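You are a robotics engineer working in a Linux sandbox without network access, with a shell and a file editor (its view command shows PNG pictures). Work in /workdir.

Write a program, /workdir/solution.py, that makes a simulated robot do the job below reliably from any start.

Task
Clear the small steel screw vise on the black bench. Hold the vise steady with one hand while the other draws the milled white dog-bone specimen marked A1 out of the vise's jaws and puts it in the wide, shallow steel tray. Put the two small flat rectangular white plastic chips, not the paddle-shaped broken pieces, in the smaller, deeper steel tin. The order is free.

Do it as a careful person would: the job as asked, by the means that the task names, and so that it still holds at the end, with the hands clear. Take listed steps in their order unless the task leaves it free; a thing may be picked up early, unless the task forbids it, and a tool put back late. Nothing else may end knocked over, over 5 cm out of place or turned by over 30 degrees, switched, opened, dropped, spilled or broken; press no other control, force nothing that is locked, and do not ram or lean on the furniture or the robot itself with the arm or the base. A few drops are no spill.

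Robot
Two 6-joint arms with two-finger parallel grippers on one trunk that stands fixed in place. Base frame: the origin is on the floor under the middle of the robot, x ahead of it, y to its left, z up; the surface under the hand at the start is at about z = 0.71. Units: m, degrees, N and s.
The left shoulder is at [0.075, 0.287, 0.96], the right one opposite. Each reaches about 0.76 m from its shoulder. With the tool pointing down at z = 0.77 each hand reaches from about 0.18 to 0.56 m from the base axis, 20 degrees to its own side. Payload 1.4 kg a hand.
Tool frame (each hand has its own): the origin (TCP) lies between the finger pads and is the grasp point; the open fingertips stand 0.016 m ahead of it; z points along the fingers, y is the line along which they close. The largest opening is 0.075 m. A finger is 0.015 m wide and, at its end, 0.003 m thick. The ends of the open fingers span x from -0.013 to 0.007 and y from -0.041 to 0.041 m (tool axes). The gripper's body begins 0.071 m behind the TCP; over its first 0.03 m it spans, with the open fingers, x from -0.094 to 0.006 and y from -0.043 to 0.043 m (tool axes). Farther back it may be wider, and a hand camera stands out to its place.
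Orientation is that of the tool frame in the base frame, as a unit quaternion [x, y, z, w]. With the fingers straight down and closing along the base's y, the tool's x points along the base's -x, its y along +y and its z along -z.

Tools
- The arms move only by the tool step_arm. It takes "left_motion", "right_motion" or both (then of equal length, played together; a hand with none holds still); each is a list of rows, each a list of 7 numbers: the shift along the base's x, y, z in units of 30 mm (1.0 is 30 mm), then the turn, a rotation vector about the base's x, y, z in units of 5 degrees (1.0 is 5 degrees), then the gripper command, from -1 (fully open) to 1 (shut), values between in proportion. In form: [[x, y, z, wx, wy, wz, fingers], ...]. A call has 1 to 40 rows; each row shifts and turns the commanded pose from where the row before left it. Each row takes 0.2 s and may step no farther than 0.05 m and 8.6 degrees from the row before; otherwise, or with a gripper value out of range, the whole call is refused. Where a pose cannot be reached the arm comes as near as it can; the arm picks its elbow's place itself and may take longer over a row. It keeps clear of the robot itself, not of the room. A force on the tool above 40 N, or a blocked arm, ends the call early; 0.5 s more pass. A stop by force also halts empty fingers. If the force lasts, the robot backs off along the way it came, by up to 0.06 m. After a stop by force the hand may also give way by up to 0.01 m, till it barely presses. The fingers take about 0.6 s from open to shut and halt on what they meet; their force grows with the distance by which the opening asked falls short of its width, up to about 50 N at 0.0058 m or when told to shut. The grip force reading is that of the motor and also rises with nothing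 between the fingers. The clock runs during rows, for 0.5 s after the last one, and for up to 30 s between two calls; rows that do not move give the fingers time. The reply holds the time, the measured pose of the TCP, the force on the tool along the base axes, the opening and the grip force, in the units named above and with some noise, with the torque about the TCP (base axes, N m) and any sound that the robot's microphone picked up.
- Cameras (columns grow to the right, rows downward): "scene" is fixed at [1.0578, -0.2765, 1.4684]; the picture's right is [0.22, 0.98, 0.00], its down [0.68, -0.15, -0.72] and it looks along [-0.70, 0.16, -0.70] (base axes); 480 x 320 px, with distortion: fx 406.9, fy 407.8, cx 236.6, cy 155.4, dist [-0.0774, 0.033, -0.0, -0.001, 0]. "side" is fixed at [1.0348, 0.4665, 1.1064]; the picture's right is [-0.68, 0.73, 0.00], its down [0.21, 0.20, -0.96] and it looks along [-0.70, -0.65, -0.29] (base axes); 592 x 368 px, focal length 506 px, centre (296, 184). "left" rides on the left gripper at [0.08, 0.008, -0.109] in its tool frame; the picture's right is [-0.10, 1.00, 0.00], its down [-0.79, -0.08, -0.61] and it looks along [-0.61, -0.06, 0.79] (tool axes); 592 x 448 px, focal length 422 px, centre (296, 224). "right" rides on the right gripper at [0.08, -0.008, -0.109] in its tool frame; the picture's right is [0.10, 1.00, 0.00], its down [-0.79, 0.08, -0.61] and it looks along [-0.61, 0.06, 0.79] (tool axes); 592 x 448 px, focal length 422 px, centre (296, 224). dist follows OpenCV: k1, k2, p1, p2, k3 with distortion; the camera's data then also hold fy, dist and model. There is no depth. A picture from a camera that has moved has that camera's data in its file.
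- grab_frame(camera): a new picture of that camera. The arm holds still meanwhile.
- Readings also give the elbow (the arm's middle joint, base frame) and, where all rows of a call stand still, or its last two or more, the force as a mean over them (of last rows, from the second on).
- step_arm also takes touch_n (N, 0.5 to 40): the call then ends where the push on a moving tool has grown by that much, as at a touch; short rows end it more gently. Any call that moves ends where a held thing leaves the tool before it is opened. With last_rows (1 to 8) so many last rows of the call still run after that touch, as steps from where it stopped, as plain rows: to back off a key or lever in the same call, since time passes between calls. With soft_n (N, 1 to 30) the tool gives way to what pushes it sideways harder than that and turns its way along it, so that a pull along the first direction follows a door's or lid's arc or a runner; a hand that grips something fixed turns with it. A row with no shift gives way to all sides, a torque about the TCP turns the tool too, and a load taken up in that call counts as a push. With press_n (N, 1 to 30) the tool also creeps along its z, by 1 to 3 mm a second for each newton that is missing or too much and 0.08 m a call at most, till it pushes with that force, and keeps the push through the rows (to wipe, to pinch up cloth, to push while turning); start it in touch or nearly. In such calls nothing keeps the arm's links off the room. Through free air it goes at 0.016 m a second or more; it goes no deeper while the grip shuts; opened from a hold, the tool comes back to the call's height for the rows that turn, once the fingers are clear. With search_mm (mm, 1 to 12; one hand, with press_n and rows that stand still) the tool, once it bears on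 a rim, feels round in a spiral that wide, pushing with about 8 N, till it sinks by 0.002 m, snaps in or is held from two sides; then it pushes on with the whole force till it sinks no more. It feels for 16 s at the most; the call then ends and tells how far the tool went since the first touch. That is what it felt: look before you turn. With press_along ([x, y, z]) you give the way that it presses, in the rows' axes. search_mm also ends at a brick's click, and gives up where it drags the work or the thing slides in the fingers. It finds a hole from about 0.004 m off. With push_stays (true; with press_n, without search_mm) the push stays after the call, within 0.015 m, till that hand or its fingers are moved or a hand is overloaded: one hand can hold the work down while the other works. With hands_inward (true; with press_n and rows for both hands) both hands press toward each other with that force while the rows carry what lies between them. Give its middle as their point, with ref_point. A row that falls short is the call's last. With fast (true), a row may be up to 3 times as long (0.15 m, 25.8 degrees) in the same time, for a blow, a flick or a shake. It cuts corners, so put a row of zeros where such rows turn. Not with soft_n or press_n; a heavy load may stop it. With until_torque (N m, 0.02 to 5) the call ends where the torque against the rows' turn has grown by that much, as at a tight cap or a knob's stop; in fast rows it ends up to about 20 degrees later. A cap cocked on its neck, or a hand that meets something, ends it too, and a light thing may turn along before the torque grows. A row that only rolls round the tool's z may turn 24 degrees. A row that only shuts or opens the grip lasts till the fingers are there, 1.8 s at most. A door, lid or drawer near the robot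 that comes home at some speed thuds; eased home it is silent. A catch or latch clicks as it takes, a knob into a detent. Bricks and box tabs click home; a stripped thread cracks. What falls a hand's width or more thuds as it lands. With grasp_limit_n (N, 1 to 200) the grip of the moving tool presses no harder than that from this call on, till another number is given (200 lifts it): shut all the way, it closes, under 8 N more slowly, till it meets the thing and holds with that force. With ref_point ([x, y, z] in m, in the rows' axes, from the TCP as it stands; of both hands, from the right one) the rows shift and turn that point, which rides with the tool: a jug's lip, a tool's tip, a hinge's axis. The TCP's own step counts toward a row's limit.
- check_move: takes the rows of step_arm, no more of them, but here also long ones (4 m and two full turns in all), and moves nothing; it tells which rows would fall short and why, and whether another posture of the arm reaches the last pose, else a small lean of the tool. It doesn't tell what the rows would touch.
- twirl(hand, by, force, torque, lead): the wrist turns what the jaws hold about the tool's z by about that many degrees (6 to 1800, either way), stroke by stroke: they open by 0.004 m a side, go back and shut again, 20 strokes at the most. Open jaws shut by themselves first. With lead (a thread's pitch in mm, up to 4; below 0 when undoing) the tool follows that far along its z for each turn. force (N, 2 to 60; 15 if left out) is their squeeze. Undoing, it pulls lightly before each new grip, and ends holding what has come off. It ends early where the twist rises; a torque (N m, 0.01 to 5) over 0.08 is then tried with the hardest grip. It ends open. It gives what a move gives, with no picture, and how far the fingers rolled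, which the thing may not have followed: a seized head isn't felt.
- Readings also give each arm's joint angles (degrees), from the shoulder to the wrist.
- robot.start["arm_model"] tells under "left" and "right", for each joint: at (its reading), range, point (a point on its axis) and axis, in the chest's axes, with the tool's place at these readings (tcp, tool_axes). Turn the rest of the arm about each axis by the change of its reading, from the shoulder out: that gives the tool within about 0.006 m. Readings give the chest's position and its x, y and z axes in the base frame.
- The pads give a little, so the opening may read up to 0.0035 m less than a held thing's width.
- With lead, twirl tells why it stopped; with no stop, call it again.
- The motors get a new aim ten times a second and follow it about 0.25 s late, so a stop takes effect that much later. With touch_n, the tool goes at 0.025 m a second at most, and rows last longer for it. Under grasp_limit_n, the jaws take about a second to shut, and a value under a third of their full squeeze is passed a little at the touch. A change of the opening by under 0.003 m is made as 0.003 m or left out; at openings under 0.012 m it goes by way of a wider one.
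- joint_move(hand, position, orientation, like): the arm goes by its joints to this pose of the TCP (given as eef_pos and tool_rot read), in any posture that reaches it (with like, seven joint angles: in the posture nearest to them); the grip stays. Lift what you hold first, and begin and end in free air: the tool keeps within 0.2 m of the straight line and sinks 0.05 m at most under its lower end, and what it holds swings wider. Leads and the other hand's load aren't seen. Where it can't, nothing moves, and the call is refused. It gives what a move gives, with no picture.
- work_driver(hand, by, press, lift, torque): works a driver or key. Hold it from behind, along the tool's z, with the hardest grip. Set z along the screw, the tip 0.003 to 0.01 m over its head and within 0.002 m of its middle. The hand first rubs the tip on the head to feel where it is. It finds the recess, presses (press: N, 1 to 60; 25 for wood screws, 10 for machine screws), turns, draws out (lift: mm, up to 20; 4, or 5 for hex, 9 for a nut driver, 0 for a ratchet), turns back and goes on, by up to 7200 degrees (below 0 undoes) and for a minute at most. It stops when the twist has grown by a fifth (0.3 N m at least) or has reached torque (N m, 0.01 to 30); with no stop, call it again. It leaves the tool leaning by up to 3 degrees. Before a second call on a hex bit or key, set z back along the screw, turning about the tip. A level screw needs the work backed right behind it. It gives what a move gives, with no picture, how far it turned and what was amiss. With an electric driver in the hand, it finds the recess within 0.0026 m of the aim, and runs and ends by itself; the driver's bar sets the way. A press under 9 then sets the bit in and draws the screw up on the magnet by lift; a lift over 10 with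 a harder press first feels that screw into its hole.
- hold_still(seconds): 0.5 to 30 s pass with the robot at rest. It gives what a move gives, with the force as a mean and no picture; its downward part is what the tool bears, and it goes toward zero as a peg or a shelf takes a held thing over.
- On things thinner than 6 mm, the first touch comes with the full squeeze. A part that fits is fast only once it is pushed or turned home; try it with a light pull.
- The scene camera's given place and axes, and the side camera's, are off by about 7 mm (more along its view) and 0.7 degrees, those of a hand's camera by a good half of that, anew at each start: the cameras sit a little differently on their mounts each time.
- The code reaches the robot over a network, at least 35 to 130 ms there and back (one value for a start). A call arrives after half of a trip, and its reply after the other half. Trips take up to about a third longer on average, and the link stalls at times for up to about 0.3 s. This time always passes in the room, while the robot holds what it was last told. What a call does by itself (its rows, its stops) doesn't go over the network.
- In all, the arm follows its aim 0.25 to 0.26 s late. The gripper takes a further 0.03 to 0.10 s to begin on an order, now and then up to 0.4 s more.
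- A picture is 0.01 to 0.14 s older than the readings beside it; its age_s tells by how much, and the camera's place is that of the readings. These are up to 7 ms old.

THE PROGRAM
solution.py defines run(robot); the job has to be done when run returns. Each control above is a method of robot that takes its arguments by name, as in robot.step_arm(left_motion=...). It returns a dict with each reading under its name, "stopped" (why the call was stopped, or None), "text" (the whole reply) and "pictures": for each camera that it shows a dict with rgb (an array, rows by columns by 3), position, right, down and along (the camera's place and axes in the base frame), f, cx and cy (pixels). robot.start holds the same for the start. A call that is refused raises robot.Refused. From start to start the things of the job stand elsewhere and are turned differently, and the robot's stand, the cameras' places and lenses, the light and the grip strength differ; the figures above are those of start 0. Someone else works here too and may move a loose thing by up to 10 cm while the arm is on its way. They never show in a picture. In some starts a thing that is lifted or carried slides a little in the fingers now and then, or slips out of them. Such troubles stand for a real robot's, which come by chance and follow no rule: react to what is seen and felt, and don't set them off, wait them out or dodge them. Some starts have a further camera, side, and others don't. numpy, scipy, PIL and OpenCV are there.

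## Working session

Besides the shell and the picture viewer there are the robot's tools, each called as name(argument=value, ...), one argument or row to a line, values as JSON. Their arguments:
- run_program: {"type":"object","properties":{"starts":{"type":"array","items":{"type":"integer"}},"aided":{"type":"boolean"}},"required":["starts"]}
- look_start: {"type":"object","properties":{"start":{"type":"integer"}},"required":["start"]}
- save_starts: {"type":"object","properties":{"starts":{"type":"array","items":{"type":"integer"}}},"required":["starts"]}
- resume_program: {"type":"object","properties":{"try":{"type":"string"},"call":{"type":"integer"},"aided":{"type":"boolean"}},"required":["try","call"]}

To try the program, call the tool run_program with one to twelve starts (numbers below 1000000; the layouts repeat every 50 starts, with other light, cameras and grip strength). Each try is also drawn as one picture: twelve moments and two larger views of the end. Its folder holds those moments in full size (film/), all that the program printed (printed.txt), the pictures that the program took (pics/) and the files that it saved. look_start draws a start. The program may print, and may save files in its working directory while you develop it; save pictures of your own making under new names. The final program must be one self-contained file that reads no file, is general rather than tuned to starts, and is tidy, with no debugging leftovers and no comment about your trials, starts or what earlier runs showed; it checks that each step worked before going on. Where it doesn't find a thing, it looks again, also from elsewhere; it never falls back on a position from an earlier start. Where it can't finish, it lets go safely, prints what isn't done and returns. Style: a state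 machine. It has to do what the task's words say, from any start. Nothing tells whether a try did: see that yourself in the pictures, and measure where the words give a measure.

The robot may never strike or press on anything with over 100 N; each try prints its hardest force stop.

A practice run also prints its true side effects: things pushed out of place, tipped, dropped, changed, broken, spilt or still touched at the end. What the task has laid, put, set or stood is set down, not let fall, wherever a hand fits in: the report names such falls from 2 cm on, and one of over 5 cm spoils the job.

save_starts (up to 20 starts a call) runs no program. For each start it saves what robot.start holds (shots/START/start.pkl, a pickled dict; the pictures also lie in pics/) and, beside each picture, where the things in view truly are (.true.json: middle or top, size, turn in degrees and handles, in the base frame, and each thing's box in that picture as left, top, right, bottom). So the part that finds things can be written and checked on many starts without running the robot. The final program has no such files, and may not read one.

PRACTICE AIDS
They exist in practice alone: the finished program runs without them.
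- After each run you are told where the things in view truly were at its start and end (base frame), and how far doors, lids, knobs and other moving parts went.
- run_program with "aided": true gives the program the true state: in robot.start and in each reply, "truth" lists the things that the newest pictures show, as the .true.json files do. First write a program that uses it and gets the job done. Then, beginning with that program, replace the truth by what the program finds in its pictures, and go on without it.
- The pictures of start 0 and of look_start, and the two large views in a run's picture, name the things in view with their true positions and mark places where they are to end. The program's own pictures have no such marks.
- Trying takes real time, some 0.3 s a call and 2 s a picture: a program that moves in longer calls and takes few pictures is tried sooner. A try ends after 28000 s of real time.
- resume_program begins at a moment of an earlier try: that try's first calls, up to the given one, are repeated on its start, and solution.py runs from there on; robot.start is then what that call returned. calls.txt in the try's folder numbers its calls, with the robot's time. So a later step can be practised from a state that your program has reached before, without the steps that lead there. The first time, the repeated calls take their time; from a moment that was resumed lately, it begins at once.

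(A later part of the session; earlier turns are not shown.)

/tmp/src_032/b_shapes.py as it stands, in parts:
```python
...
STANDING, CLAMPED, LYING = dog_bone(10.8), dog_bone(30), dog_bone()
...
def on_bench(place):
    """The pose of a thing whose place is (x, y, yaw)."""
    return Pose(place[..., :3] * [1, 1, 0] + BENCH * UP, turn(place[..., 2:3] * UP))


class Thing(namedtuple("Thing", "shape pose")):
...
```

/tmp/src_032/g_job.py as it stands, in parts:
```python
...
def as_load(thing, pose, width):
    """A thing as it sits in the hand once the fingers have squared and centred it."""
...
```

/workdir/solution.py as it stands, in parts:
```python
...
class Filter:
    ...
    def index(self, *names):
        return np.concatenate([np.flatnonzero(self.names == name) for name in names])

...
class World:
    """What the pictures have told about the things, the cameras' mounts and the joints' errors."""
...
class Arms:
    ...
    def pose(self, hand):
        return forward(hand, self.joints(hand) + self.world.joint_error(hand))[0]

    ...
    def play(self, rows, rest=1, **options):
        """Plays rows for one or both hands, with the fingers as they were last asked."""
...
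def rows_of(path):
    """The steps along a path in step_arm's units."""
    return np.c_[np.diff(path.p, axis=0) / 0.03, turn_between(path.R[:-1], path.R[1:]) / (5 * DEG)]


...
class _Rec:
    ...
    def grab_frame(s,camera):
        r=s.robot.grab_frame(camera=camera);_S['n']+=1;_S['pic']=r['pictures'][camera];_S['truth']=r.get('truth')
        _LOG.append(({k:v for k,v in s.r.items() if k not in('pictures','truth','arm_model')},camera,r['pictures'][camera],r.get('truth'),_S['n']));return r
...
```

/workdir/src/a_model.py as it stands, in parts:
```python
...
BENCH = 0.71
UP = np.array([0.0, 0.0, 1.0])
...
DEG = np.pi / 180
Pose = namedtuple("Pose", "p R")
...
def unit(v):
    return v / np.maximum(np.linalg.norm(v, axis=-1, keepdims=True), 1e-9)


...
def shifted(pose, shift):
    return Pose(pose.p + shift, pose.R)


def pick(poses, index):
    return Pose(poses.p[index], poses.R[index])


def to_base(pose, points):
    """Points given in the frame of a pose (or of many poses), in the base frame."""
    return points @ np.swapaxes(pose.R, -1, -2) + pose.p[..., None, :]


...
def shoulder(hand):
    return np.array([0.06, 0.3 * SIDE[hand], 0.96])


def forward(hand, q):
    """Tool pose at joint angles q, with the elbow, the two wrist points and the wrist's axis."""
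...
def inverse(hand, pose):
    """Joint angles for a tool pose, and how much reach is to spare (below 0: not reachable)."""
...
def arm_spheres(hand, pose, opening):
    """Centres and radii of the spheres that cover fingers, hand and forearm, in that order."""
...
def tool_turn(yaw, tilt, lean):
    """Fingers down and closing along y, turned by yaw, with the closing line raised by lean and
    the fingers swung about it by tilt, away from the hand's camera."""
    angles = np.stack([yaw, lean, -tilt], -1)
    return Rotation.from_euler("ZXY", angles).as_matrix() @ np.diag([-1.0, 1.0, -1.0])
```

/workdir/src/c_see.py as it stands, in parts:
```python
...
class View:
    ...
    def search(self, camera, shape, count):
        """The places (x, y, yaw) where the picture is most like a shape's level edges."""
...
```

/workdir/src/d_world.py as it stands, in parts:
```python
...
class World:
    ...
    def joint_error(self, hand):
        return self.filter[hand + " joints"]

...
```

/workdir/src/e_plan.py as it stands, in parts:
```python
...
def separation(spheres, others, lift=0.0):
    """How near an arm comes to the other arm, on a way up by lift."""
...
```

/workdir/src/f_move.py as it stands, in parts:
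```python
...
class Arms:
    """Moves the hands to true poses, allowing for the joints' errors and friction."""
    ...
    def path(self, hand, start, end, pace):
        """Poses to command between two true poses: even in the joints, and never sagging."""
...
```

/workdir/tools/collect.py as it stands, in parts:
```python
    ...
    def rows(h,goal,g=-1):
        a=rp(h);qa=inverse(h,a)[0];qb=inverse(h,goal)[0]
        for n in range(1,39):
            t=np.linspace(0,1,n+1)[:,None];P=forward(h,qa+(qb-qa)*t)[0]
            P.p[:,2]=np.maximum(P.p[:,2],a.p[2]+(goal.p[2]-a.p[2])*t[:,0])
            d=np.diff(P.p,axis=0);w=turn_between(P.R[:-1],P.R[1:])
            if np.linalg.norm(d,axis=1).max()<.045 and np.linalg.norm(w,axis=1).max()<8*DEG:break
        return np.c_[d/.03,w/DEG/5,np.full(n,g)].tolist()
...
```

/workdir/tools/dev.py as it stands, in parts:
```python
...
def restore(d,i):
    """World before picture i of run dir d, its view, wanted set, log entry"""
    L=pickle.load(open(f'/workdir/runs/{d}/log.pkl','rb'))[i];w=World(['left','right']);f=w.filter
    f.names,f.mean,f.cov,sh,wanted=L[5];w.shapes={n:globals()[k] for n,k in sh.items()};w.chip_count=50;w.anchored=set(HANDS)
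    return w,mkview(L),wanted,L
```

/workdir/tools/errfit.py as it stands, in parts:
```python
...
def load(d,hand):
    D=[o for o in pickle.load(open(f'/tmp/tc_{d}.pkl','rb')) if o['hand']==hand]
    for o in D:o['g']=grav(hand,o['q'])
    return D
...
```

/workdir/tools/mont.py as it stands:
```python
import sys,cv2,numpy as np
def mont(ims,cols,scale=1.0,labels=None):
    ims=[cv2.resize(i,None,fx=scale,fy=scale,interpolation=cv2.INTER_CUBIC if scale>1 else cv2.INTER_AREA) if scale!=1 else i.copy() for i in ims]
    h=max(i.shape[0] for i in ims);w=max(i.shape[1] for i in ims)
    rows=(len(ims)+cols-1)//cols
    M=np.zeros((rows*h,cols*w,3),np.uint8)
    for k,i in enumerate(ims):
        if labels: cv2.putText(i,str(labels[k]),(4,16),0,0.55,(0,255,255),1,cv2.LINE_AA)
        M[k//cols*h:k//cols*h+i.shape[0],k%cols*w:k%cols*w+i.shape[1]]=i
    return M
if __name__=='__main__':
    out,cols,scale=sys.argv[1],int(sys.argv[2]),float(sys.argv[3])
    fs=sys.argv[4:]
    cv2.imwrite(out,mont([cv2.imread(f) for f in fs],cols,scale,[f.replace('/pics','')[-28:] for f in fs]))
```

View /workdir/v/a.png

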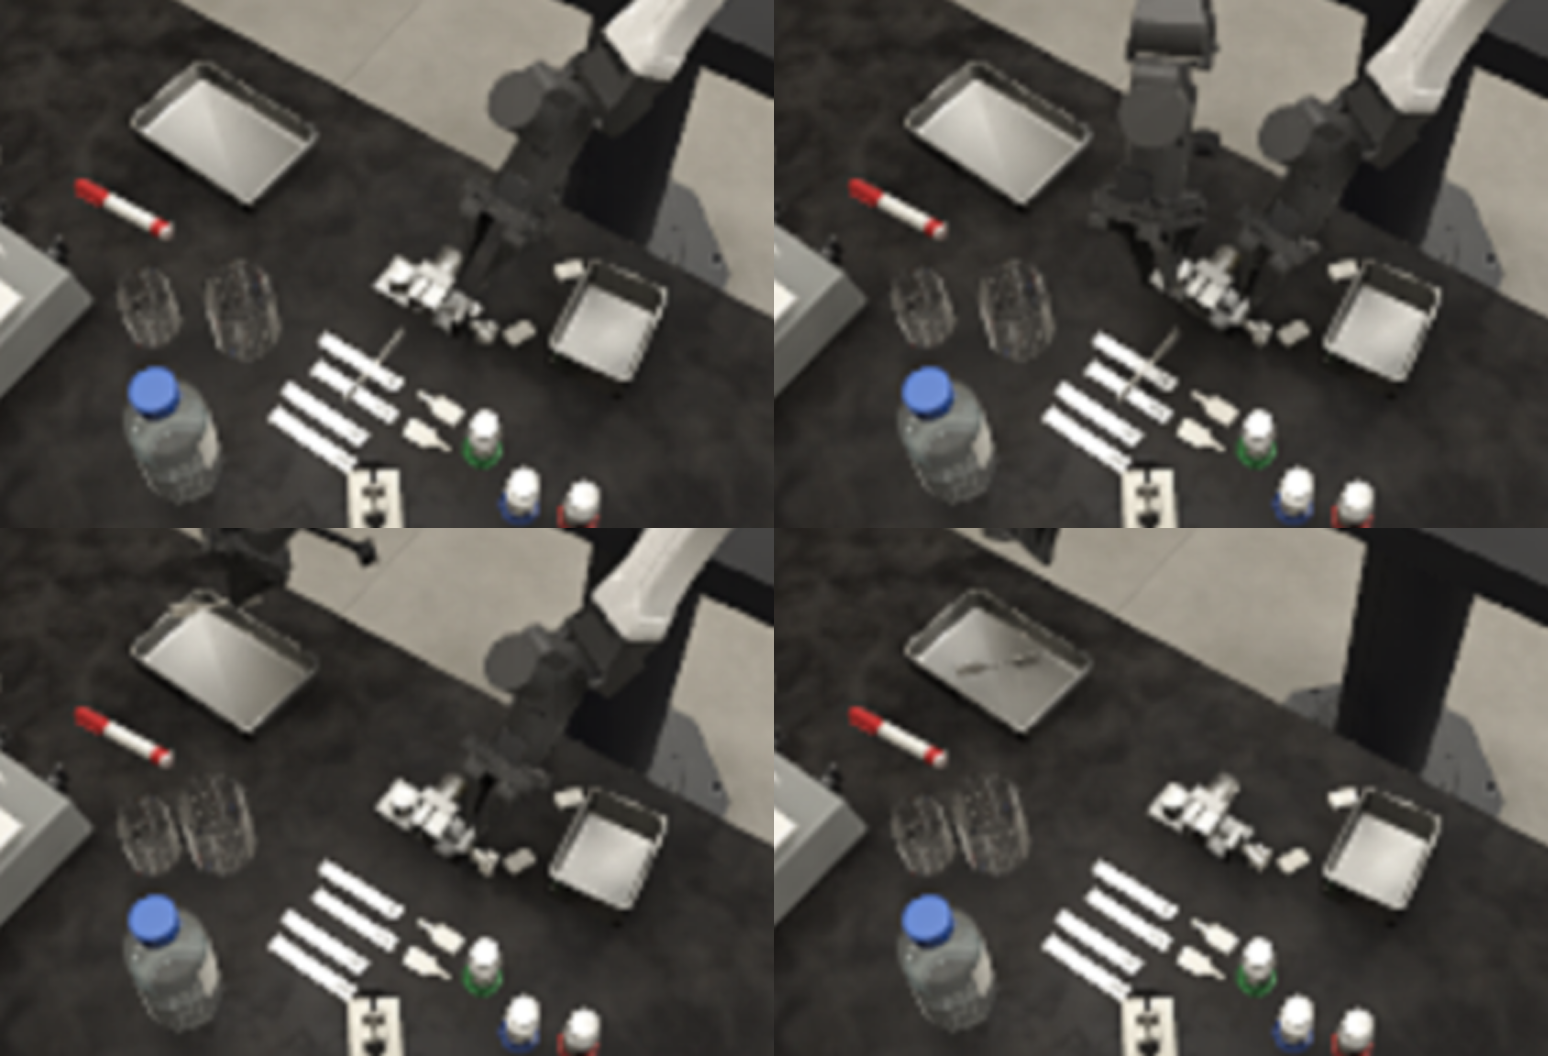

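```bash
cd /workdir && awk '/STATE put/&&!d{f=1} f{print substr($0,1,150)} /STATE inspect/&&f{f=0;d=1}' runs/035_start127/dev.txt | head -24; python3 tools/mont.py v/a.png 2 1 runs/035_start127/o21.jpg runs/035_start127/o22.jpg runs/035_start127/o23.jpg runs/035_start127/o24.jpg; sed -n 77,80p runs/035_start127/calls.txt | cut -c1-300; ls runs/035_start127 | grep -v jpg
```

```text
STATE put specimen right #77
   PLAN setdown right tray (522 -304 27.0 y-45 l-0 t42) s1.4/1.6/1.4 w0 o0 c0.1 sp163 0.4s
   PLAN setdown right tray (522 -304 27.0 y-45 l-0 t42) s1.4/1.6/1.4 w0 o0 c0.1 sp163 0.3s
      #78 150s r n19 d[-144.  -308.4   -3.3] -> (520 -300 137.4 y-44 l-0 t43) w1.4 g21 F[ 4.  2. -1.]  
      #79 151s r n4 d[  1.2  -4.3 -29.9] -> (524 -306 119.9 y-46 l1 t43) w1.4 g21 F[1. 1. 2.]  
      #80 152s r n3 d[ -2.4   1.1 -12.4] -> (520 -305 105.7 y-45 l-0 t42) w1.4 g21 F[-1. -0.  1.]  
   PIC 23 #81 right -vise -chip 1 -tin -chip 2 tray[544 -327 87]i3e(16 -2 -0)  0.2s
   PLAN setdown right tray (522 -304 27.0 y-45 l-0 t42) s1.2/1.3/1.2 w0 o0 c0.1 sp163 0.3s
      #82 154s r n3 d[ 1.2 -0.6  0.2] -> (520 -304 102.8 y-46 l-0 t42) w1.4 g21 F[-3. -0.  1.]  
      #83 155s r n2 d[  1.9  -0.3 -14.9] -> (525 -304 91.7 y-45 l0 t43) w1.4 g21 F[0. 1. 1.]  
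      #84 156s r n2 d[ -4.   -0.9 -14.7] -> (521 -304 75.7 y-45 l-0 t43) w1.4 g21 F[-0. -0.  1.]  
      #85 157s r n2 d[  0.1  -0.5 -14.7] -> (520 -305 59.5 y-45 l-1 t42) w1.4 g21 F[-2. -0.  1.]  
      #86 158s r n2 d[  1.5   0.6 -12.9] -> (523 -305 48.2 y-45 l0 t43) w1.4 g21 F[0. 0. 2.]  
      #87 159s r n2 d[-1.4  0.1 -8.2] -> (520 -304 38.4 y-45 l-0 t42) w1.4 g21 F[-2. -1.  1.]  
      #88 160s r n2 d[ 1.2  0.1 -4.5] -> (519 -305 33.2 y-45 l-0 t42) w1.4 g21 F[-2. -0.  2.]  
      #89 161s r n2 d[ 2.2  0.2 -4. ] -> (523 -304 30.2 y-45 l0 t43) w1.4 g21 F[-2. -0.  2.]  
      #90 162s r n2 d[-1.8 -0.4 -3. ] -> (522 -304 25.8 y-45 l-0 t42) w1.4 g21 F[-2. -0.  2.]  
      #91 163s r n3 d[0. 0. 0.] -> (522 -304 25.7 y-45 l-0 t42) w14.5 g0 F[-2. -0.  1.]  
      #92 164s r n3 d[ 0.1  0.  19.7] -> (518 -305 34.8 y-45 l-1 t42) w14.5 g0 F[ 1.  0. -2.]  
      #93 166s r n4 d[ 3.9  1.1 39.2] -> (522 -305 73.4 y-45 l-0 t42) w14.5 g0 F[-0.  0. -2.]  
      #94 167s r n5 d[ 0.   0.4 60.7] -> (520 -305 135.4 y-45 l-0 t42) w14.5 g0 F[-3. -1. -2.]  
STATE inspect specimen right #94
77 144.9 s step_arm
78 149.9 s step_arm
79 151.3 s step_arm
80 152.4 s step_arm
calls.txt
dev.txt
film
film.png
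log.pkl
pics
printed.txt
solution.py
```

View /workdir/v/a.png

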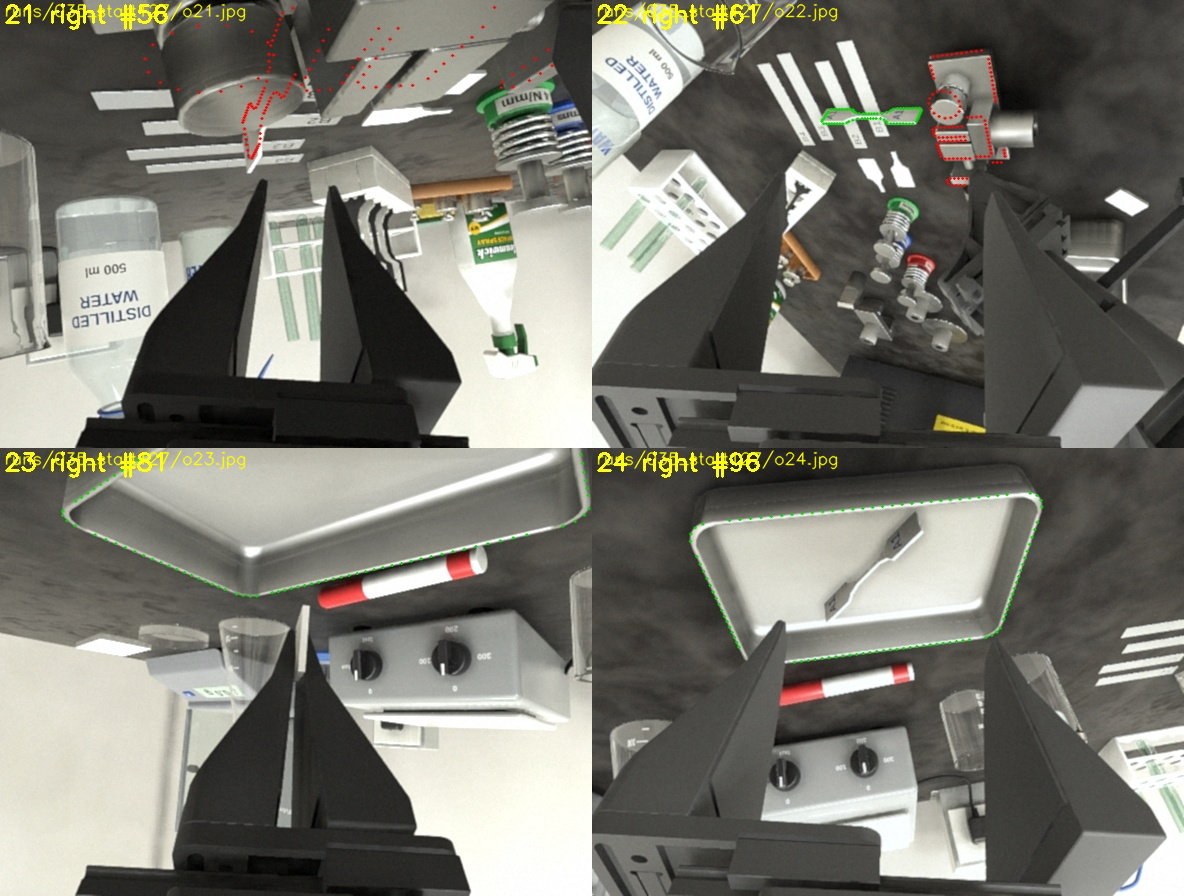

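```bash
cd /workdir && python3 - <<'E'
import json,glob
T={}
for f in glob.glob('/workdir/shots/27/pics/*.true.json'):
    d=json.load(open(f))
    for t in (d if isinstance(d,list) else d.get('things',d)):
        T[t['name']+str(round(t['centre'][0],2))]=t
import pickle
for l in pickle.load(open('/workdir/runs/035_start127/log.pkl','rb')):
    for t in l[3] or []:T.setdefault(t['name']+str(round(t['centre'][0],2)),t)
for k,t in sorted(T.items(),key=lambda kv:kv[1]['centre'][1]):
    if t['centre'][2]>.725 and t['centre'][0]<1:print(t['name'],[round(x,3) for x in t['centre']],t.get('size'))
print(t.keys())
E
python3 - <<'E'
exec(open('/workdir/tools/dev.py').read())
w,v,wanted,L=restore('035_start127',23)
print(w.joint_error('right')/DEG)
class R: start={}
A=Arms(R,w)
s=Pose(np.array([.663,0,.71+.1443]),tool_turn(10*DEG,45*DEG,13*DEG));e=Pose(np.array([.522,-.304,.71+.135]),tool_turn(-45*DEG,42*DEG,0.))
P=A.path('right',s,e,.8)
g=Pose(np.array([.657,-.003,.71+.0185]),tool_turn(9*DEG,45*DEG,13*DEG))
ld=as_load(Thing(STANDING,on_bench(np.array([.689,-.002,357*DEG]))),g,.002)
for i in range(len(P.p)):
    q=inverse('right',pick(P,i))[0]+w.joint_error('right');T=forward('right',q)[0];c=to_base(T,ld.points)
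    print(i,P.p[i],T.p,c[4],c[0],q/DEG)
E
```

```text
conical flask [0.73, -0.57, 0.782] [0.084, 0.084, 0.145]
stirrer plate stir dial [0.773, -0.445, 0.76] None
stirrer plate heat dial [0.773, -0.355, 0.76] None
specimen half [0.544, -0.344, 0.81] [0.002, 0.02, 0.05]
steel sample tray [0.528, -0.325, 0.727] [0.2, 0.13, 0.035]
dog-bone specimen [0.508, -0.308, 0.81] [0.002, 0.02, 0.05]
small lab beaker [0.761, -0.229, 0.748] [0.06, 0.057, 0.076]
medium lab beaker [0.71, -0.14, 0.757] [0.075, 0.071, 0.095]
lower grip [0.557, -0.003, 0.732] [0.109, 0.045, 0.074]
lower grip [0.554, -0.002, 0.735] [0.109, 0.045, 0.074]
lower grip jaw [0.58, 0.012, 0.739] None
lower grip clamp screw [0.579, 0.077, 0.74] None
green buffer plunger [0.68, 0.137, 0.764] None
spring buffer [0.68, 0.137, 0.73] [0.038, 0.038, 0.04]
scrap tin [0.504, 0.181, 0.735] [0.12, 0.09, 0.05]
plastic offcut [0.525, 0.183, 0.799] [0.03, 0.018, 0.004]
plastic offcut [0.504, 0.186, 0.803] [0.03, 0.018, 0.004]
blue buffer plunger [0.708, 0.197, 0.764] None
spring buffer [0.708, 0.197, 0.73] [0.038, 0.038, 0.04]
red buffer plunger [0.688, 0.25, 0.764] None
spring buffer [0.688, 0.25, 0.73] [0.038, 0.038, 0.04]
upper platen [0.712, 0.345, 0.731] [0.068, 0.066, 0.042]
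lower platen [0.695, 0.44, 0.731] [0.08, 0.078, 0.042]
dict_keys(['name', 'centre', 'size', 'yaw', 'tilt', 'foot_top_z'])
[-2.146  0.942 -2.046 -0.909 -4.473  0.946]
0 [0.651 0.007 0.848] [0.663 0.    0.854] [0.744 0.017 0.838] [0.645 0.    0.836] [25.702 76.922 19.899 36.769 92.192 20.167]
1 [ 0.653 -0.01   0.849] [ 0.665 -0.016  0.855] [ 0.747 -0.004  0.837] [ 0.648 -0.015  0.837] [24.676 74.35  24.497 35.717 93.844 21.48 ]
2 [ 0.654 -0.027  0.849] [ 0.667 -0.033  0.855] [ 0.748 -0.026  0.837] [ 0.649 -0.031  0.837] [23.65  71.778 29.095 34.664 95.496 22.793]
3 [ 0.654 -0.044  0.85 ] [ 0.667 -0.05   0.855] [ 0.748 -0.047  0.836] [ 0.648 -0.048  0.837] [22.624 69.206 33.694 33.612 97.149 24.106]
4 [ 0.652 -0.062  0.85 ] [ 0.665 -0.068  0.855] [ 0.747 -0.069  0.835] [ 0.647 -0.064  0.837] [21.598 66.634 38.292 32.56  98.801 25.419]
5 [ 0.65 -0.08  0.85] [ 0.663 -0.085  0.855] [ 0.744 -0.092  0.834] [ 0.645 -0.081  0.838] [ 20.571  64.063  42.89   31.507 100.453  26.733]
6 [ 0.646 -0.097  0.851] [ 0.659 -0.103  0.855] [ 0.74  -0.114  0.833] [ 0.641 -0.098  0.838] [ 19.545  61.491  47.489  30.455 102.106  28.046]
7 [ 0.64  -0.115  0.851] [ 0.654 -0.121  0.855] [ 0.734 -0.136  0.833] [ 0.636 -0.115  0.838] [ 18.519  58.919  52.087  29.403 103.758  29.359]
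8 [ 0.634 -0.133  0.851] [ 0.648 -0.138  0.854] [ 0.726 -0.158  0.832] [ 0.63  -0.132  0.837] [ 17.493  56.347  56.685  28.351 105.41   30.672]
9 [ 0.626 -0.151  0.851] [ 0.64  -0.156  0.854] [ 0.718 -0.181  0.831] [ 0.623 -0.149  0.837] [ 16.466  53.775  61.284  27.298 107.063  31.985]
10 [ 0.618 -0.169  0.851] [ 0.632 -0.174  0.853] [ 0.707 -0.202  0.83 ] [ 0.614 -0.166  0.836] [ 15.44   51.203  65.882  26.246 108.715  33.299]
11 [ 0.608 -0.187  0.85 ] [ 0.622 -0.191  0.853] [ 0.696 -0.224  0.83 ] [ 0.605 -0.183  0.836] [ 14.414  48.631  70.48   25.194 110.367  34.612]
12 [ 0.596 -0.204  0.85 ] [ 0.611 -0.208  0.852] [ 0.683 -0.245  0.829] [ 0.594 -0.199  0.835] [ 13.388  46.059  75.079  24.141 112.02   35.925]
13 [ 0.584 -0.222  0.849] [ 0.599 -0.225  0.851] [ 0.669 -0.266  0.828] [ 0.583 -0.215  0.834] [ 12.361  43.487  79.677  23.089 113.672  37.238]
14 [ 0.571 -0.239  0.849] [ 0.585 -0.242  0.85 ] [ 0.653 -0.287  0.828] [ 0.57  -0.231  0.833] [ 11.335  40.915  84.275  22.037 115.324  38.551]
15 [ 0.556 -0.255  0.848] [ 0.571 -0.258  0.849] [ 0.636 -0.307  0.827] [ 0.556 -0.247  0.832] [ 10.309  38.343  88.873  20.984 116.976  39.865]
16 [ 0.541 -0.271  0.847] [ 0.556 -0.274  0.848] [ 0.618 -0.326  0.826] [ 0.541 -0.262  0.831] [  9.283  35.772  93.472  19.932 118.629  41.178]
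17 [ 0.525 -0.287  0.846] [ 0.539 -0.289  0.847] [ 0.599 -0.345  0.825] [ 0.525 -0.277  0.829] [  8.256  33.2    98.07   18.88  120.281  42.491]
18 [ 0.507 -0.302  0.845] [ 0.522 -0.304  0.845] [ 0.579 -0.363  0.825] [ 0.508 -0.292  0.827] [  7.23   30.628 102.668  17.828 121.933  43.804]
```

```bash
cd /workdir && cat src/[a-g]_*.py > solution.py && cat >> solution.py <<'E'

def run(robot):
    w=World(['left','right']);w.filter.mean[w.filter.index('right joints')]=np.array([-2.146,0.942,-2.046,-0.909,-4.473,0.946])*DEG
    A=Arms(robot,w);A.asked['right']=0.0
    e=Pose(np.array([.522,-.304,.71+.135]),tool_turn(-45*DEG,42*DEG,0.))
    P=A.path('right',A.pose('right'),e,.8);rows=rows_of(P)
    def show(i):
        r=A.reading;print(i,np.round(P.p[i],3),np.round(r['right_eef_pos'],3),np.round(r['right_joint angles'],0),r['clock'])
        t=robot.grab_frame(camera='scene').get('truth') or []
        print('   ',[(x['name'][:10],np.round(x['centre'],3).tolist()) for x in t if 'medium' in x['name'] or 'half' in x['name']])
    show(0)
    for a,b in ((0,6),(6,9),(9,12)):
        A.play({'right':rows[a:b]},rest=0);show(b)
E
```

```text
(no output)
```

resume_program(
  try="035_start127",
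  call=77,
  aided=true,
)

```text
start 127: the program ran to its end; ended at 149 s after 7 calls; force stops 0; side effects: lower grip is still touched; specimen is still touched; picture: runs/036_start127/film.png
truly, at the start (base frame, m): lower grip middle [0.557, -0.003, 0.732], turned -90.0 degrees; dog-bone specimen middle [0.644, -0.001, 0.721], turned -94.0 degrees; steel sample tray middle [0.528, -0.325, 0.727], turned -93.0 degrees; plastic offcut middle [0.45, 0.109, 0.712], turned 140.0 degrees; scrap tin middle [0.504, 0.181, 0.735], turned -175.0 degrees; plastic offcut middle [0.548, 0.102, 0.712], turned 154.0 degrees; lower grip clamp screw middle [0.579, 0.077, 0.74], turned to 480.0 degrees (shut 0.0, open 1320.0); lower grip jaw middle [0.58, 0.012, 0.739], slid to 0.002 (shut 0.0, open 0.006); green buffer plunger middle [0.68, 0.137, 0.764], slid to -0.0 (shut 0.0, open 0.019); red buffer plunger middle [0.688, 0.25, 0.764], slid to -0.0 (shut 0.0, open 0.019); blue buffer plunger middle [0.708, 0.197, 0.764], slid to -0.0 (shut 0.0, open 0.019); spring buffer middle [0.68, 0.137, 0.73], turned -68.0 degrees; spring buffer middle [0.688, 0.25, 0.73], turned -104.0 degrees; spring buffer middle [0.708, 0.197, 0.73], turned -81.0 degrees; spent specimen piece middle [0.665, 0.075, 0.711], turned 180.0 degrees; spent specimen piece middle [0.7, 0.085, 0.711], turned 5.0 degrees
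truly, at the end (base frame, m): lower grip middle [0.554, -0.002, 0.735], turned -90.0 degrees; dog-bone specimen middle [0.585, -0.215, 0.844], turned -119.0 degrees; steel sample tray middle [0.528, -0.325, 0.727], turned -93.0 degrees; plastic offcut middle [0.45, 0.109, 0.712], turned 140.0 degrees; scrap tin middle [0.504, 0.181, 0.735], turned -175.0 degrees; plastic offcut middle [0.548, 0.102, 0.712], turned 154.0 degrees; lower grip clamp screw middle [0.577, 0.078, 0.732], turned to 480.0 degrees (shut 0.0, open 1320.0); lower grip jaw middle [0.578, 0.014, 0.74], slid to 0.002 (shut 0.0, open 0.006); specimen half middle [0.629, -0.239, 0.841], turned -119.0 degrees; spent specimen piece middle [0.665, 0.075, 0.711], turned 180.0 degrees; aluminium strip middle [0.67, 0.004, 0.711], turned -90.0 degrees; green buffer plunger middle [0.68, 0.137, 0.764], slid to -0.0 (shut 0.0, open 0.019); spring buffer middle [0.68, 0.137, 0.73], turned -68.0 degrees; spent specimen piece middle [0.7, 0.085, 0.711], turned 5.0 degrees; aluminium strip middle [0.701, 0.019, 0.711], turned -90.0 degrees; first strip end middle [0.67, -0.046, 0.711], turned to 0.0 degrees (shut 0.0, open 90.0)
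truly, parts that move: lower grip clamp screw turns from 0 (shut) to 1320 (open) degrees: 480 at the start, 480 to 480 on the way, 480 at the end; lower grip jaw slides from 0 (shut) to 6 (open) mm: 2 at the start, 2 to 2 on the way, 2 at the end; green buffer plunger slides from 0 (shut) to 19 (open) mm: -0 at the start, -0 to -0 on the way, -0 at the end; red buffer plunger slides from 0 (shut) to 19 (open) mm: -0 at the start, -0 to -0 on the way, -0 at the end; blue buffer plunger slides from 0 (shut) to 19 (open) mm: -0 at the start, -0 to -0 on the way, -0 at the end; first strip end turns from 0 (shut) to 90 (open) degrees: 0 at the start, 0 to 0 on the way, 0 at the end; second strip end turns from 0 (shut) to 90 (open) degrees: 0 at the start, 0 to 0 on the way, 0 at the end; third strip end turns from 0 (shut) to 90 (open) degrees: 0 at the start, 0 to 0 on the way, 0 at the end
0 [0.651 0.006 0.848] [0.65  0.006 0.848] [28. 74.  0. 27. 35. 97. 20.] 144.9
    [('specimen h', [0.701, 0.01, 0.855])]
6 [ 0.64  -0.105  0.85 ] [ 0.632 -0.1    0.841] [ 22.  58.   0.  57.  28. 107.  28.] 146.7
    [('specimen h', [0.664, -0.117, 0.807]), ('medium lab', [0.711, -0.147, 0.758])]
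9 [ 0.618 -0.162  0.85 ] [ 0.614 -0.158  0.851] [ 19.  50.   0.  69.  26. 113.  32.] 147.9
    [('specimen h', [0.664, -0.177, 0.844]), ('medium lab', [0.713, -0.149, 0.757])]
12 [ 0.585 -0.217  0.849] [ 0.582 -0.212  0.849] [ 16.  42.   0.  82.  24. 118.  36.] 149.1
    [('specimen h', [0.629, -0.239, 0.841])]
```

```bash
cd /workdir && ls runs/036_start127/pics runs/036_start127/film; cat runs/036_start127/calls.txt | tail -8; python3 - <<'E'
import cv2,glob,numpy as np
fs=sorted(glob.glob('/workdir/runs/036_start127/pics/*scene*.png'))[-4:]
print(fs)
ims=[cv2.imread(f) for f in fs]
h,w=ims[0].shape[:2]
c=[cv2.resize(i[int(h*.3):,int(w*.15):int(w*.7)],None,fx=2.6,fy=2.6,interpolation=cv2.INTER_CUBIC) for i in ims]
cv2.imwrite('/workdir/v/a.png',np.vstack([np.hstack(c[:2]),np.hstack(c[2:])]))
E
```

```text
runs/036_start127/film:
00_0s.png
01_13s.png
02_29s.png
03_43s.png
04_55s.png
05_69s.png
06_96s.png
07_112s.png
08_126s.png
09_140s.png
10_148s.png
11_149s.png

runs/036_start127/pics:
099_scene.json
099_scene.png
101_scene.json
101_scene.png
103_scene.json
103_scene.png
105_scene.json
105_scene.png
77 144.9 s step_arm
78 144.9 s grab_frame
79 146.7 s step_arm
80 146.8 s grab_frame
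81 147.9 s step_arm
82 148.0 s grab_frame
83 149.1 s step_arm
84 149.2 s grab_frame
['/workdir/runs/036_start127/pics/099_scene.png', '/workdir/runs/036_start127/pics/101_scene.png', '/workdir/runs/036_start127/pics/103_scene.png', '/workdir/runs/036_start127/pics/105_scene.png']
```

View /workdir/v/a.png

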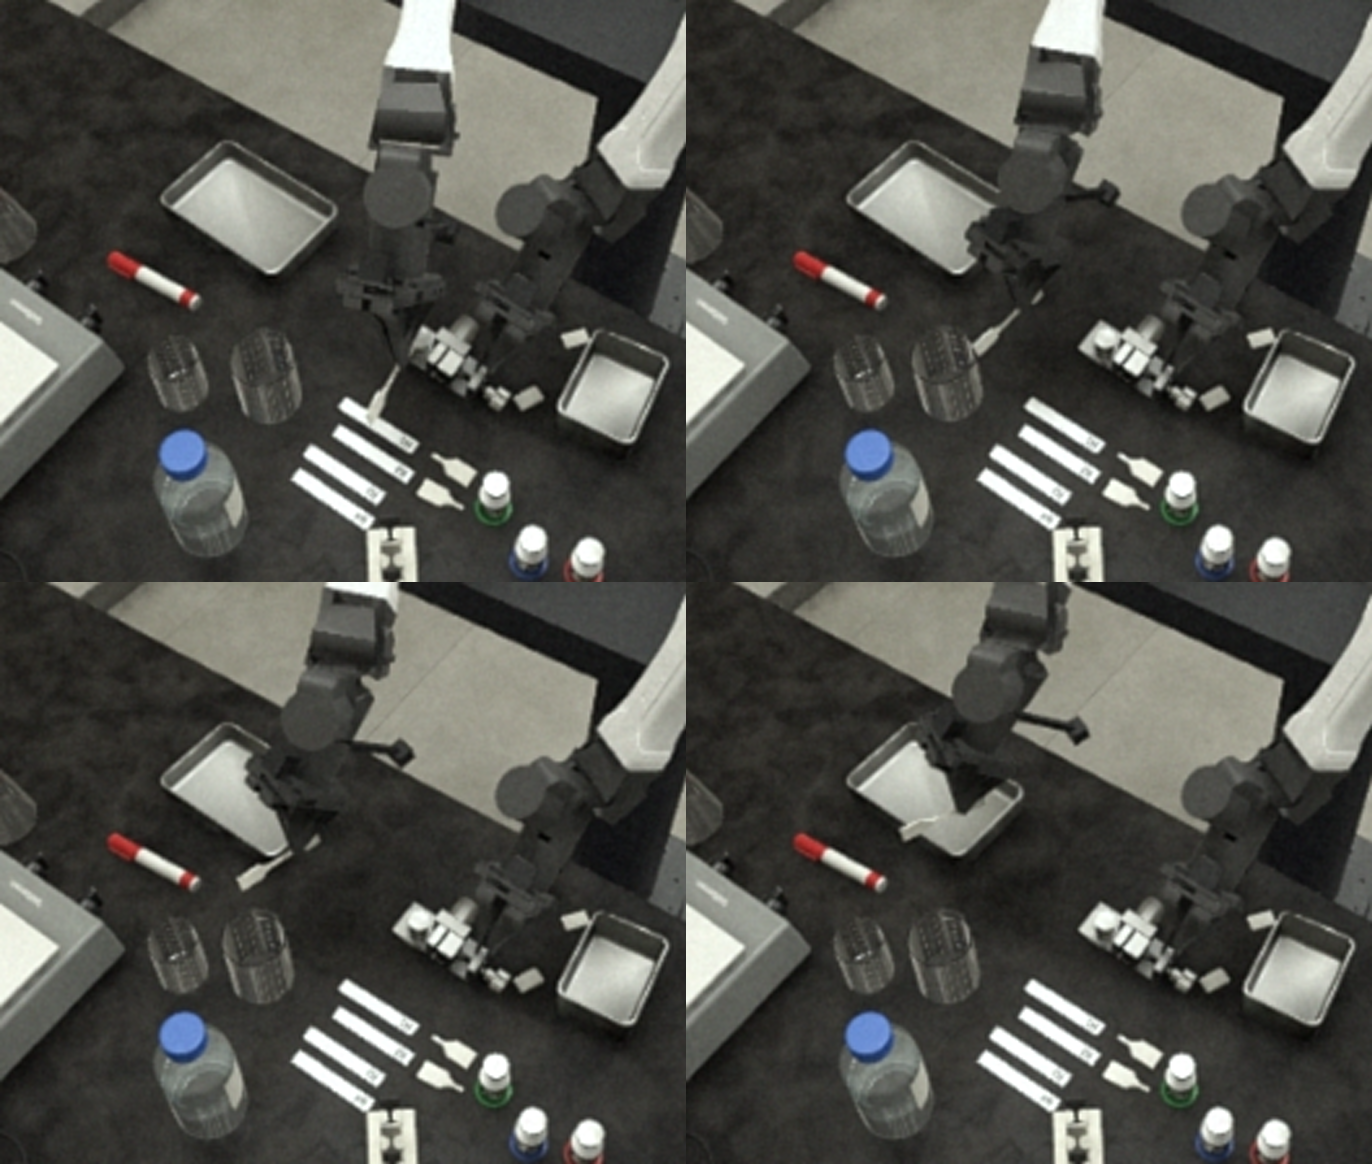

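```bash
cd /workdir && cat src/[a-g]_*.py > solution.py && cat >> solution.py <<'E'

def run(robot):
    w=World(['left','right']);w.filter.mean[w.filter.index('right joints')]=np.array([-2.146,0.942,-2.046,-0.909,-4.473,0.946])*DEG
    A=Arms(robot,w);A.asked['right']=0.0
    e=Pose(np.array([.522,-.304,.71+.135]),tool_turn(-45*DEG,42*DEG,0.))
    start=A.pose('right')
    P=A.path('right',start,e,.8);rows=rows_of(P)
    def show(i,Q):
        r=A.reading;g=robot.grab_frame(camera='scene');t=g.get('truth') or []
        print(i,np.round(Q,3),np.round(r['right_eef_pos'],3),np.round(r['right_joint angles'])[[1,3,4]],round(r['clock']-c,1),g['pictures']['scene'].get('age_s'),
              [np.round(x['centre'],3).tolist() for x in t if x['name'] in('specimen half','dog-bone specimen')])
    for k in (2,3,4,5,6,9):
        c=A.reading['clock'];A.play({'right':rows[:k]},rest=0);show(k,P.p[k])
        c=A.reading['clock'];A.play({'right':[]},rest=2);show('  rest',P.p[k])
        A.play({'right':np.repeat(-rows[:k][::-1]/2,2,0)},rest=2)
E
```

```text
(no output)
```

resume_program(
  try="035_start127",
  call=77,
  aided=true,
)

```text
start 127: the program ran to its end; ended at 178 s after 30 calls; force stops 0; side effects: lower grip is still touched; specimen is still touched; picture: runs/037_start127/film.png
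truly, at the start (base frame, m): lower grip middle [0.557, -0.003, 0.732], turned -90.0 degrees; dog-bone specimen middle [0.644, -0.001, 0.721], turned -94.0 degrees; steel sample tray middle [0.528, -0.325, 0.727], turned -93.0 degrees; plastic offcut middle [0.45, 0.109, 0.712], turned 140.0 degrees; scrap tin middle [0.504, 0.181, 0.735], turned -175.0 degrees; plastic offcut middle [0.548, 0.102, 0.712], turned 154.0 degrees; lower grip clamp screw middle [0.579, 0.077, 0.74], turned to 480.0 degrees (shut 0.0, open 1320.0); lower grip jaw middle [0.58, 0.012, 0.739], slid to 0.002 (shut 0.0, open 0.006); green buffer plunger middle [0.68, 0.137, 0.764], slid to -0.0 (shut 0.0, open 0.019); red buffer plunger middle [0.688, 0.25, 0.764], slid to -0.0 (shut 0.0, open 0.019); blue buffer plunger middle [0.708, 0.197, 0.764], slid to -0.0 (shut 0.0, open 0.019); spring buffer middle [0.68, 0.137, 0.73], turned -68.0 degrees; spring buffer middle [0.688, 0.25, 0.73], turned -104.0 degrees; spring buffer middle [0.708, 0.197, 0.73], turned -81.0 degrees; spent specimen piece middle [0.665, 0.075, 0.711], turned 180.0 degrees; spent specimen piece middle [0.7, 0.085, 0.711], turned 5.0 degrees
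truly, at the end (base frame, m): lower grip middle [0.555, -0.002, 0.735], turned -90.0 degrees; dog-bone specimen middle [0.648, 0.0, 0.851], turned -80.0 degrees; steel sample tray middle [0.528, -0.325, 0.727], turned -93.0 degrees; plastic offcut middle [0.45, 0.109, 0.712], turned 140.0 degrees; scrap tin middle [0.504, 0.181, 0.735], turned -175.0 degrees; plastic offcut middle [0.548, 0.102, 0.712], turned 154.0 degrees; lower grip clamp screw middle [0.577, 0.078, 0.732], turned to 480.0 degrees (shut 0.0, open 1320.0); lower grip jaw middle [0.578, 0.014, 0.74], slid to 0.002 (shut 0.0, open 0.006); specimen half middle [0.697, 0.008, 0.852], turned -80.0 degrees; spent specimen piece middle [0.665, 0.075, 0.711], turned 180.0 degrees; aluminium strip middle [0.67, 0.004, 0.711], turned -90.0 degrees; green buffer plunger middle [0.68, 0.137, 0.764], slid to -0.0 (shut 0.0, open 0.019); spring buffer middle [0.68, 0.137, 0.73], turned -68.0 degrees; spent specimen piece middle [0.7, 0.085, 0.711], turned 5.0 degrees; aluminium strip middle [0.701, 0.019, 0.711], turned -90.0 degrees; first strip end middle [0.67, -0.046, 0.711], turned to 0.0 degrees (shut 0.0, open 90.0)
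truly, parts that move: lower grip clamp screw turns from 0 (shut) to 1320 (open) degrees: 480 at the start, 480 to 480 on the way, 480 at the end; lower grip jaw slides from 0 (shut) to 6 (open) mm: 2 at the start, 2 to 2 on the way, 2 at the end; green buffer plunger slides from 0 (shut) to 19 (open) mm: -0 at the start, -0 to -0 on the way, -0 at the end; red buffer plunger slides from 0 (shut) to 19 (open) mm: -0 at the start, -0 to -0 on the way, -0 at the end; blue buffer plunger slides from 0 (shut) to 19 (open) mm: -0 at the start, -0 to -0 on the way, -0 at the end; first strip end turns from 0 (shut) to 90 (open) degrees: 0 at the start, 0 to 0 on the way, 0 at the end; second strip end turns from 0 (shut) to 90 (open) degrees: 0 at the start, 0 to 0 on the way, 0 at the end
2 [ 0.652 -0.03   0.849] [ 0.649 -0.026  0.851] [67. 40. 30.] 0.9 0.052 [[0.634, -0.035, 0.824], [0.684, -0.031, 0.822]]
  rest [ 0.652 -0.03   0.849] [ 0.649 -0.026  0.851] [67. 40. 31.] 1.1 0.027 [[0.647, -0.029, 0.847], [0.697, -0.025, 0.847]]
3 [ 0.651 -0.048  0.849] [ 0.646 -0.044  0.839] [66. 43. 30.] 1.1 0.047 [[0.636, -0.053, 0.82], [0.686, -0.053, 0.817]]
  rest [ 0.651 -0.048  0.849] [ 0.645 -0.047  0.838] [66. 44. 30.] 1.0 0.045 [[0.645, -0.05, 0.833], [0.695, -0.049, 0.831]]
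4 [ 0.649 -0.067  0.85 ] [ 0.644 -0.068  0.843] [63. 47. 30.] 1.4 0.04 [[0.64, -0.071, 0.834], [0.69, -0.074, 0.831]]
  rest [ 0.649 -0.067  0.85 ] [ 0.643 -0.068  0.843] [63. 48. 30.] 1.0 0.048 [[0.643, -0.07, 0.838], [0.693, -0.072, 0.836]]
5 [ 0.645 -0.086  0.85 ] [ 0.641 -0.083  0.842] [61. 51. 29.] 1.6 0.032 [[0.633, -0.088, 0.826], [0.682, -0.093, 0.822]]
  rest [ 0.645 -0.086  0.85 ] [ 0.637 -0.084  0.837] [60. 52. 29.] 1.0 0.04 [[0.637, -0.086, 0.833], [0.687, -0.091, 0.83]]
6 [ 0.64  -0.105  0.85 ] [ 0.633 -0.099  0.844] [58. 57. 28.] 1.7 0.046 [[0.628, -0.104, 0.83], [0.677, -0.111, 0.826]]
  rest [ 0.64  -0.105  0.85 ] [ 0.63  -0.101  0.838] [58. 58. 28.] 1.0 0.03 [[0.631, -0.102, 0.835], [0.681, -0.11, 0.832]]
9 [ 0.618 -0.162  0.85 ] [ 0.612 -0.16   0.843] [50. 69. 26.] 2.3 0.044 [[0.614, -0.163, 0.838], [0.661, -0.179, 0.834]]
  rest [ 0.618 -0.162  0.85 ] [ 0.612 -0.16   0.843] [50. 69. 26.] 1.0 0.052 [[0.614, -0.163, 0.838], [0.661, -0.179, 0.834]]
```

```bash
cd /workdir && cat > /tmp/oh.py <<'E'
exec(open('/workdir/tools/dev.py').read())
import re
def P(l):
    m=re.search(r'\((\S+) (\S+) (\S+) y(\S+) l(\S+) t(\S+)\)',l);x,y,z,a,le,t=map(float,m.groups())
    return Pose(np.array([x,y,z+710])/1e3,tool_turn(a*DEG,t*DEG,le*DEG))
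def over(hand,pose,C):
    above=shifted(pose,max(BENCH+C-pose.p[2],0)*UP)
    s=np.interp(inverse(hand,above)[0][2],[15*DEG,60*DEG],[.05,0])
    return shifted(above,s*unit((shoulder(hand)-pose.p)*[1,1,0])),s
for d in sorted(glob.glob('/workdir/runs/03[0345]*')):
    hold=g=None
    for l in open(d+'/dev.txt'):
        if 'PLAN hold' in l:hold=(l.split()[2],P(l))
        if 'PLAN grip' in l and 'specimen' in l:g=(l.split()[2],P(l))
        if 'STATE put' in l or 'STATE hand_over' in l:break
    if not hold or not g:continue
    O=arm_spheres(hold[0],hold[1],.02);h,p=g
    def sep(q):return separation(arm_spheres(h,q,.022),O)*1e3
    top,s=over(h,p,.16);a=shifted(p,.05*UP)
    line=[sep(Pose(a.p+(top.p-a.p)*k,p.R)) for k in np.linspace(0,1,6)]
    vert=[sep(shifted(p,z*UP)) for z in np.linspace(0,.12,6)]
    print(d[-12:],h[0],'pull%.0f'%(s*1e3),'vert %.0f'%min(vert),'diag %.0f end %.0f'%(min(line),line[-1]),'spare grip %.0f v135 %.0f top %.0f'%tuple(1e3*inverse(h,q)[1] for q in (p,shifted(p,(BENCH+.135-p.p[2])*UP),top)))
E
python3 /tmp/oh.py
```

```text
/030_start23 l pull43 vert 23 diag 21 end 41 spare grip 10 v135 6 top 43
/030_start24 r pull43 vert 21 diag 17 end 35 spare grip 8 v135 5 top 44
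s/030_start5 l pull40 vert 40 diag 42 end 61 spare grip 13 v135 7 top 41
033_start100 r pull25 vert 22 diag 22 end 49 spare grip 26 v135 17 top 35
033_start101 r pull32 vert 24 diag 24 end 65 spare grip 26 v135 13 top 37
033_start102 r pull34 vert 22 diag 26 end 37 spare grip 17 v135 10 top 38
033_start103 r pull37 vert 26 diag 32 end 44 spare grip 13 v135 8 top 39
033_start104 r pull25 vert 20 diag 21 end 33 spare grip 30 v135 18 top 35
033_start106 r pull28 vert 24 diag 27 end 40 spare grip 27 v135 15 top 36
033_start107 r pull30 vert 15 diag 15 end 39 spare grip 23 v135 13 top 36
033_start108 l pull30 vert 51 diag 51 end 73 spare grip 23 v135 13 top 36
034_start109 r pull27 vert 47 diag 46 end 76 spare grip 22 v135 14 top 36
034_start110 r pull29 vert 24 diag 22 end 33 spare grip 27 v135 14 top 36
034_start111 r pull32 vert 29 diag 33 end 43 spare grip 19 v135 11 top 37
034_start112 r pull26 vert 22 diag 25 end 37 spare grip 30 v135 17 top 35
034_start113 r pull33 vert 19 diag 22 end 31 spare grip 19 v135 11 top 37
034_start114 r pull31 vert 23 diag 28 end 40 spare grip 21 v135 12 top 36
034_start115 r pull8 vert 17 diag 17 end 51 spare grip 47 v135 36 top 37
034_start116 r pull50 vert 33 diag 28 end 59 spare grip 18 v135 5 top 47
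034_start117 r pull7 vert 22 diag 22 end 33 spare grip 50 v135 37 top 38
034_start118 r pull25 vert 51 diag 51 end 81 spare grip 20 v135 16 top 35
035_start119 r pull29 vert 22 diag 28 end 38 spare grip 20 v135 13 top 36
035_start120 r pull32 vert 21 diag 19 end 41 spare grip 23 v135 12 top 37
035_start121 r pull29 vert 23 diag 26 end 36 spare grip 22 v135 13 top 36
035_start122 r pull25 vert 21 diag 23 end 36 spare grip 30 v135 17 top 35
035_start123 l pull38 vert 20 diag 17 end 40 spare grip 12 v135 7 top 40
035_start124 r pull42 vert 21 diag 21 end 40 spare grip 9 v135 6 top 42
035_start125 r pull21 vert 20 diag 19 end 39 spare grip 30 v135 20 top 35
035_start126 r pull42 vert 26 diag 35 end 46 spare grip 12 v135 6 top 42
035_start127 r pull39 vert 22 diag 20 end 40 spare grip 13 v135 7 top 41
035_start128 l pull7 vert 46 diag 46 end 54 spare grip 51 v135 38 top 38
035_start129 r pull38 vert 18 diag 18 end 43 spare grip 13 v135 8 top 40
```

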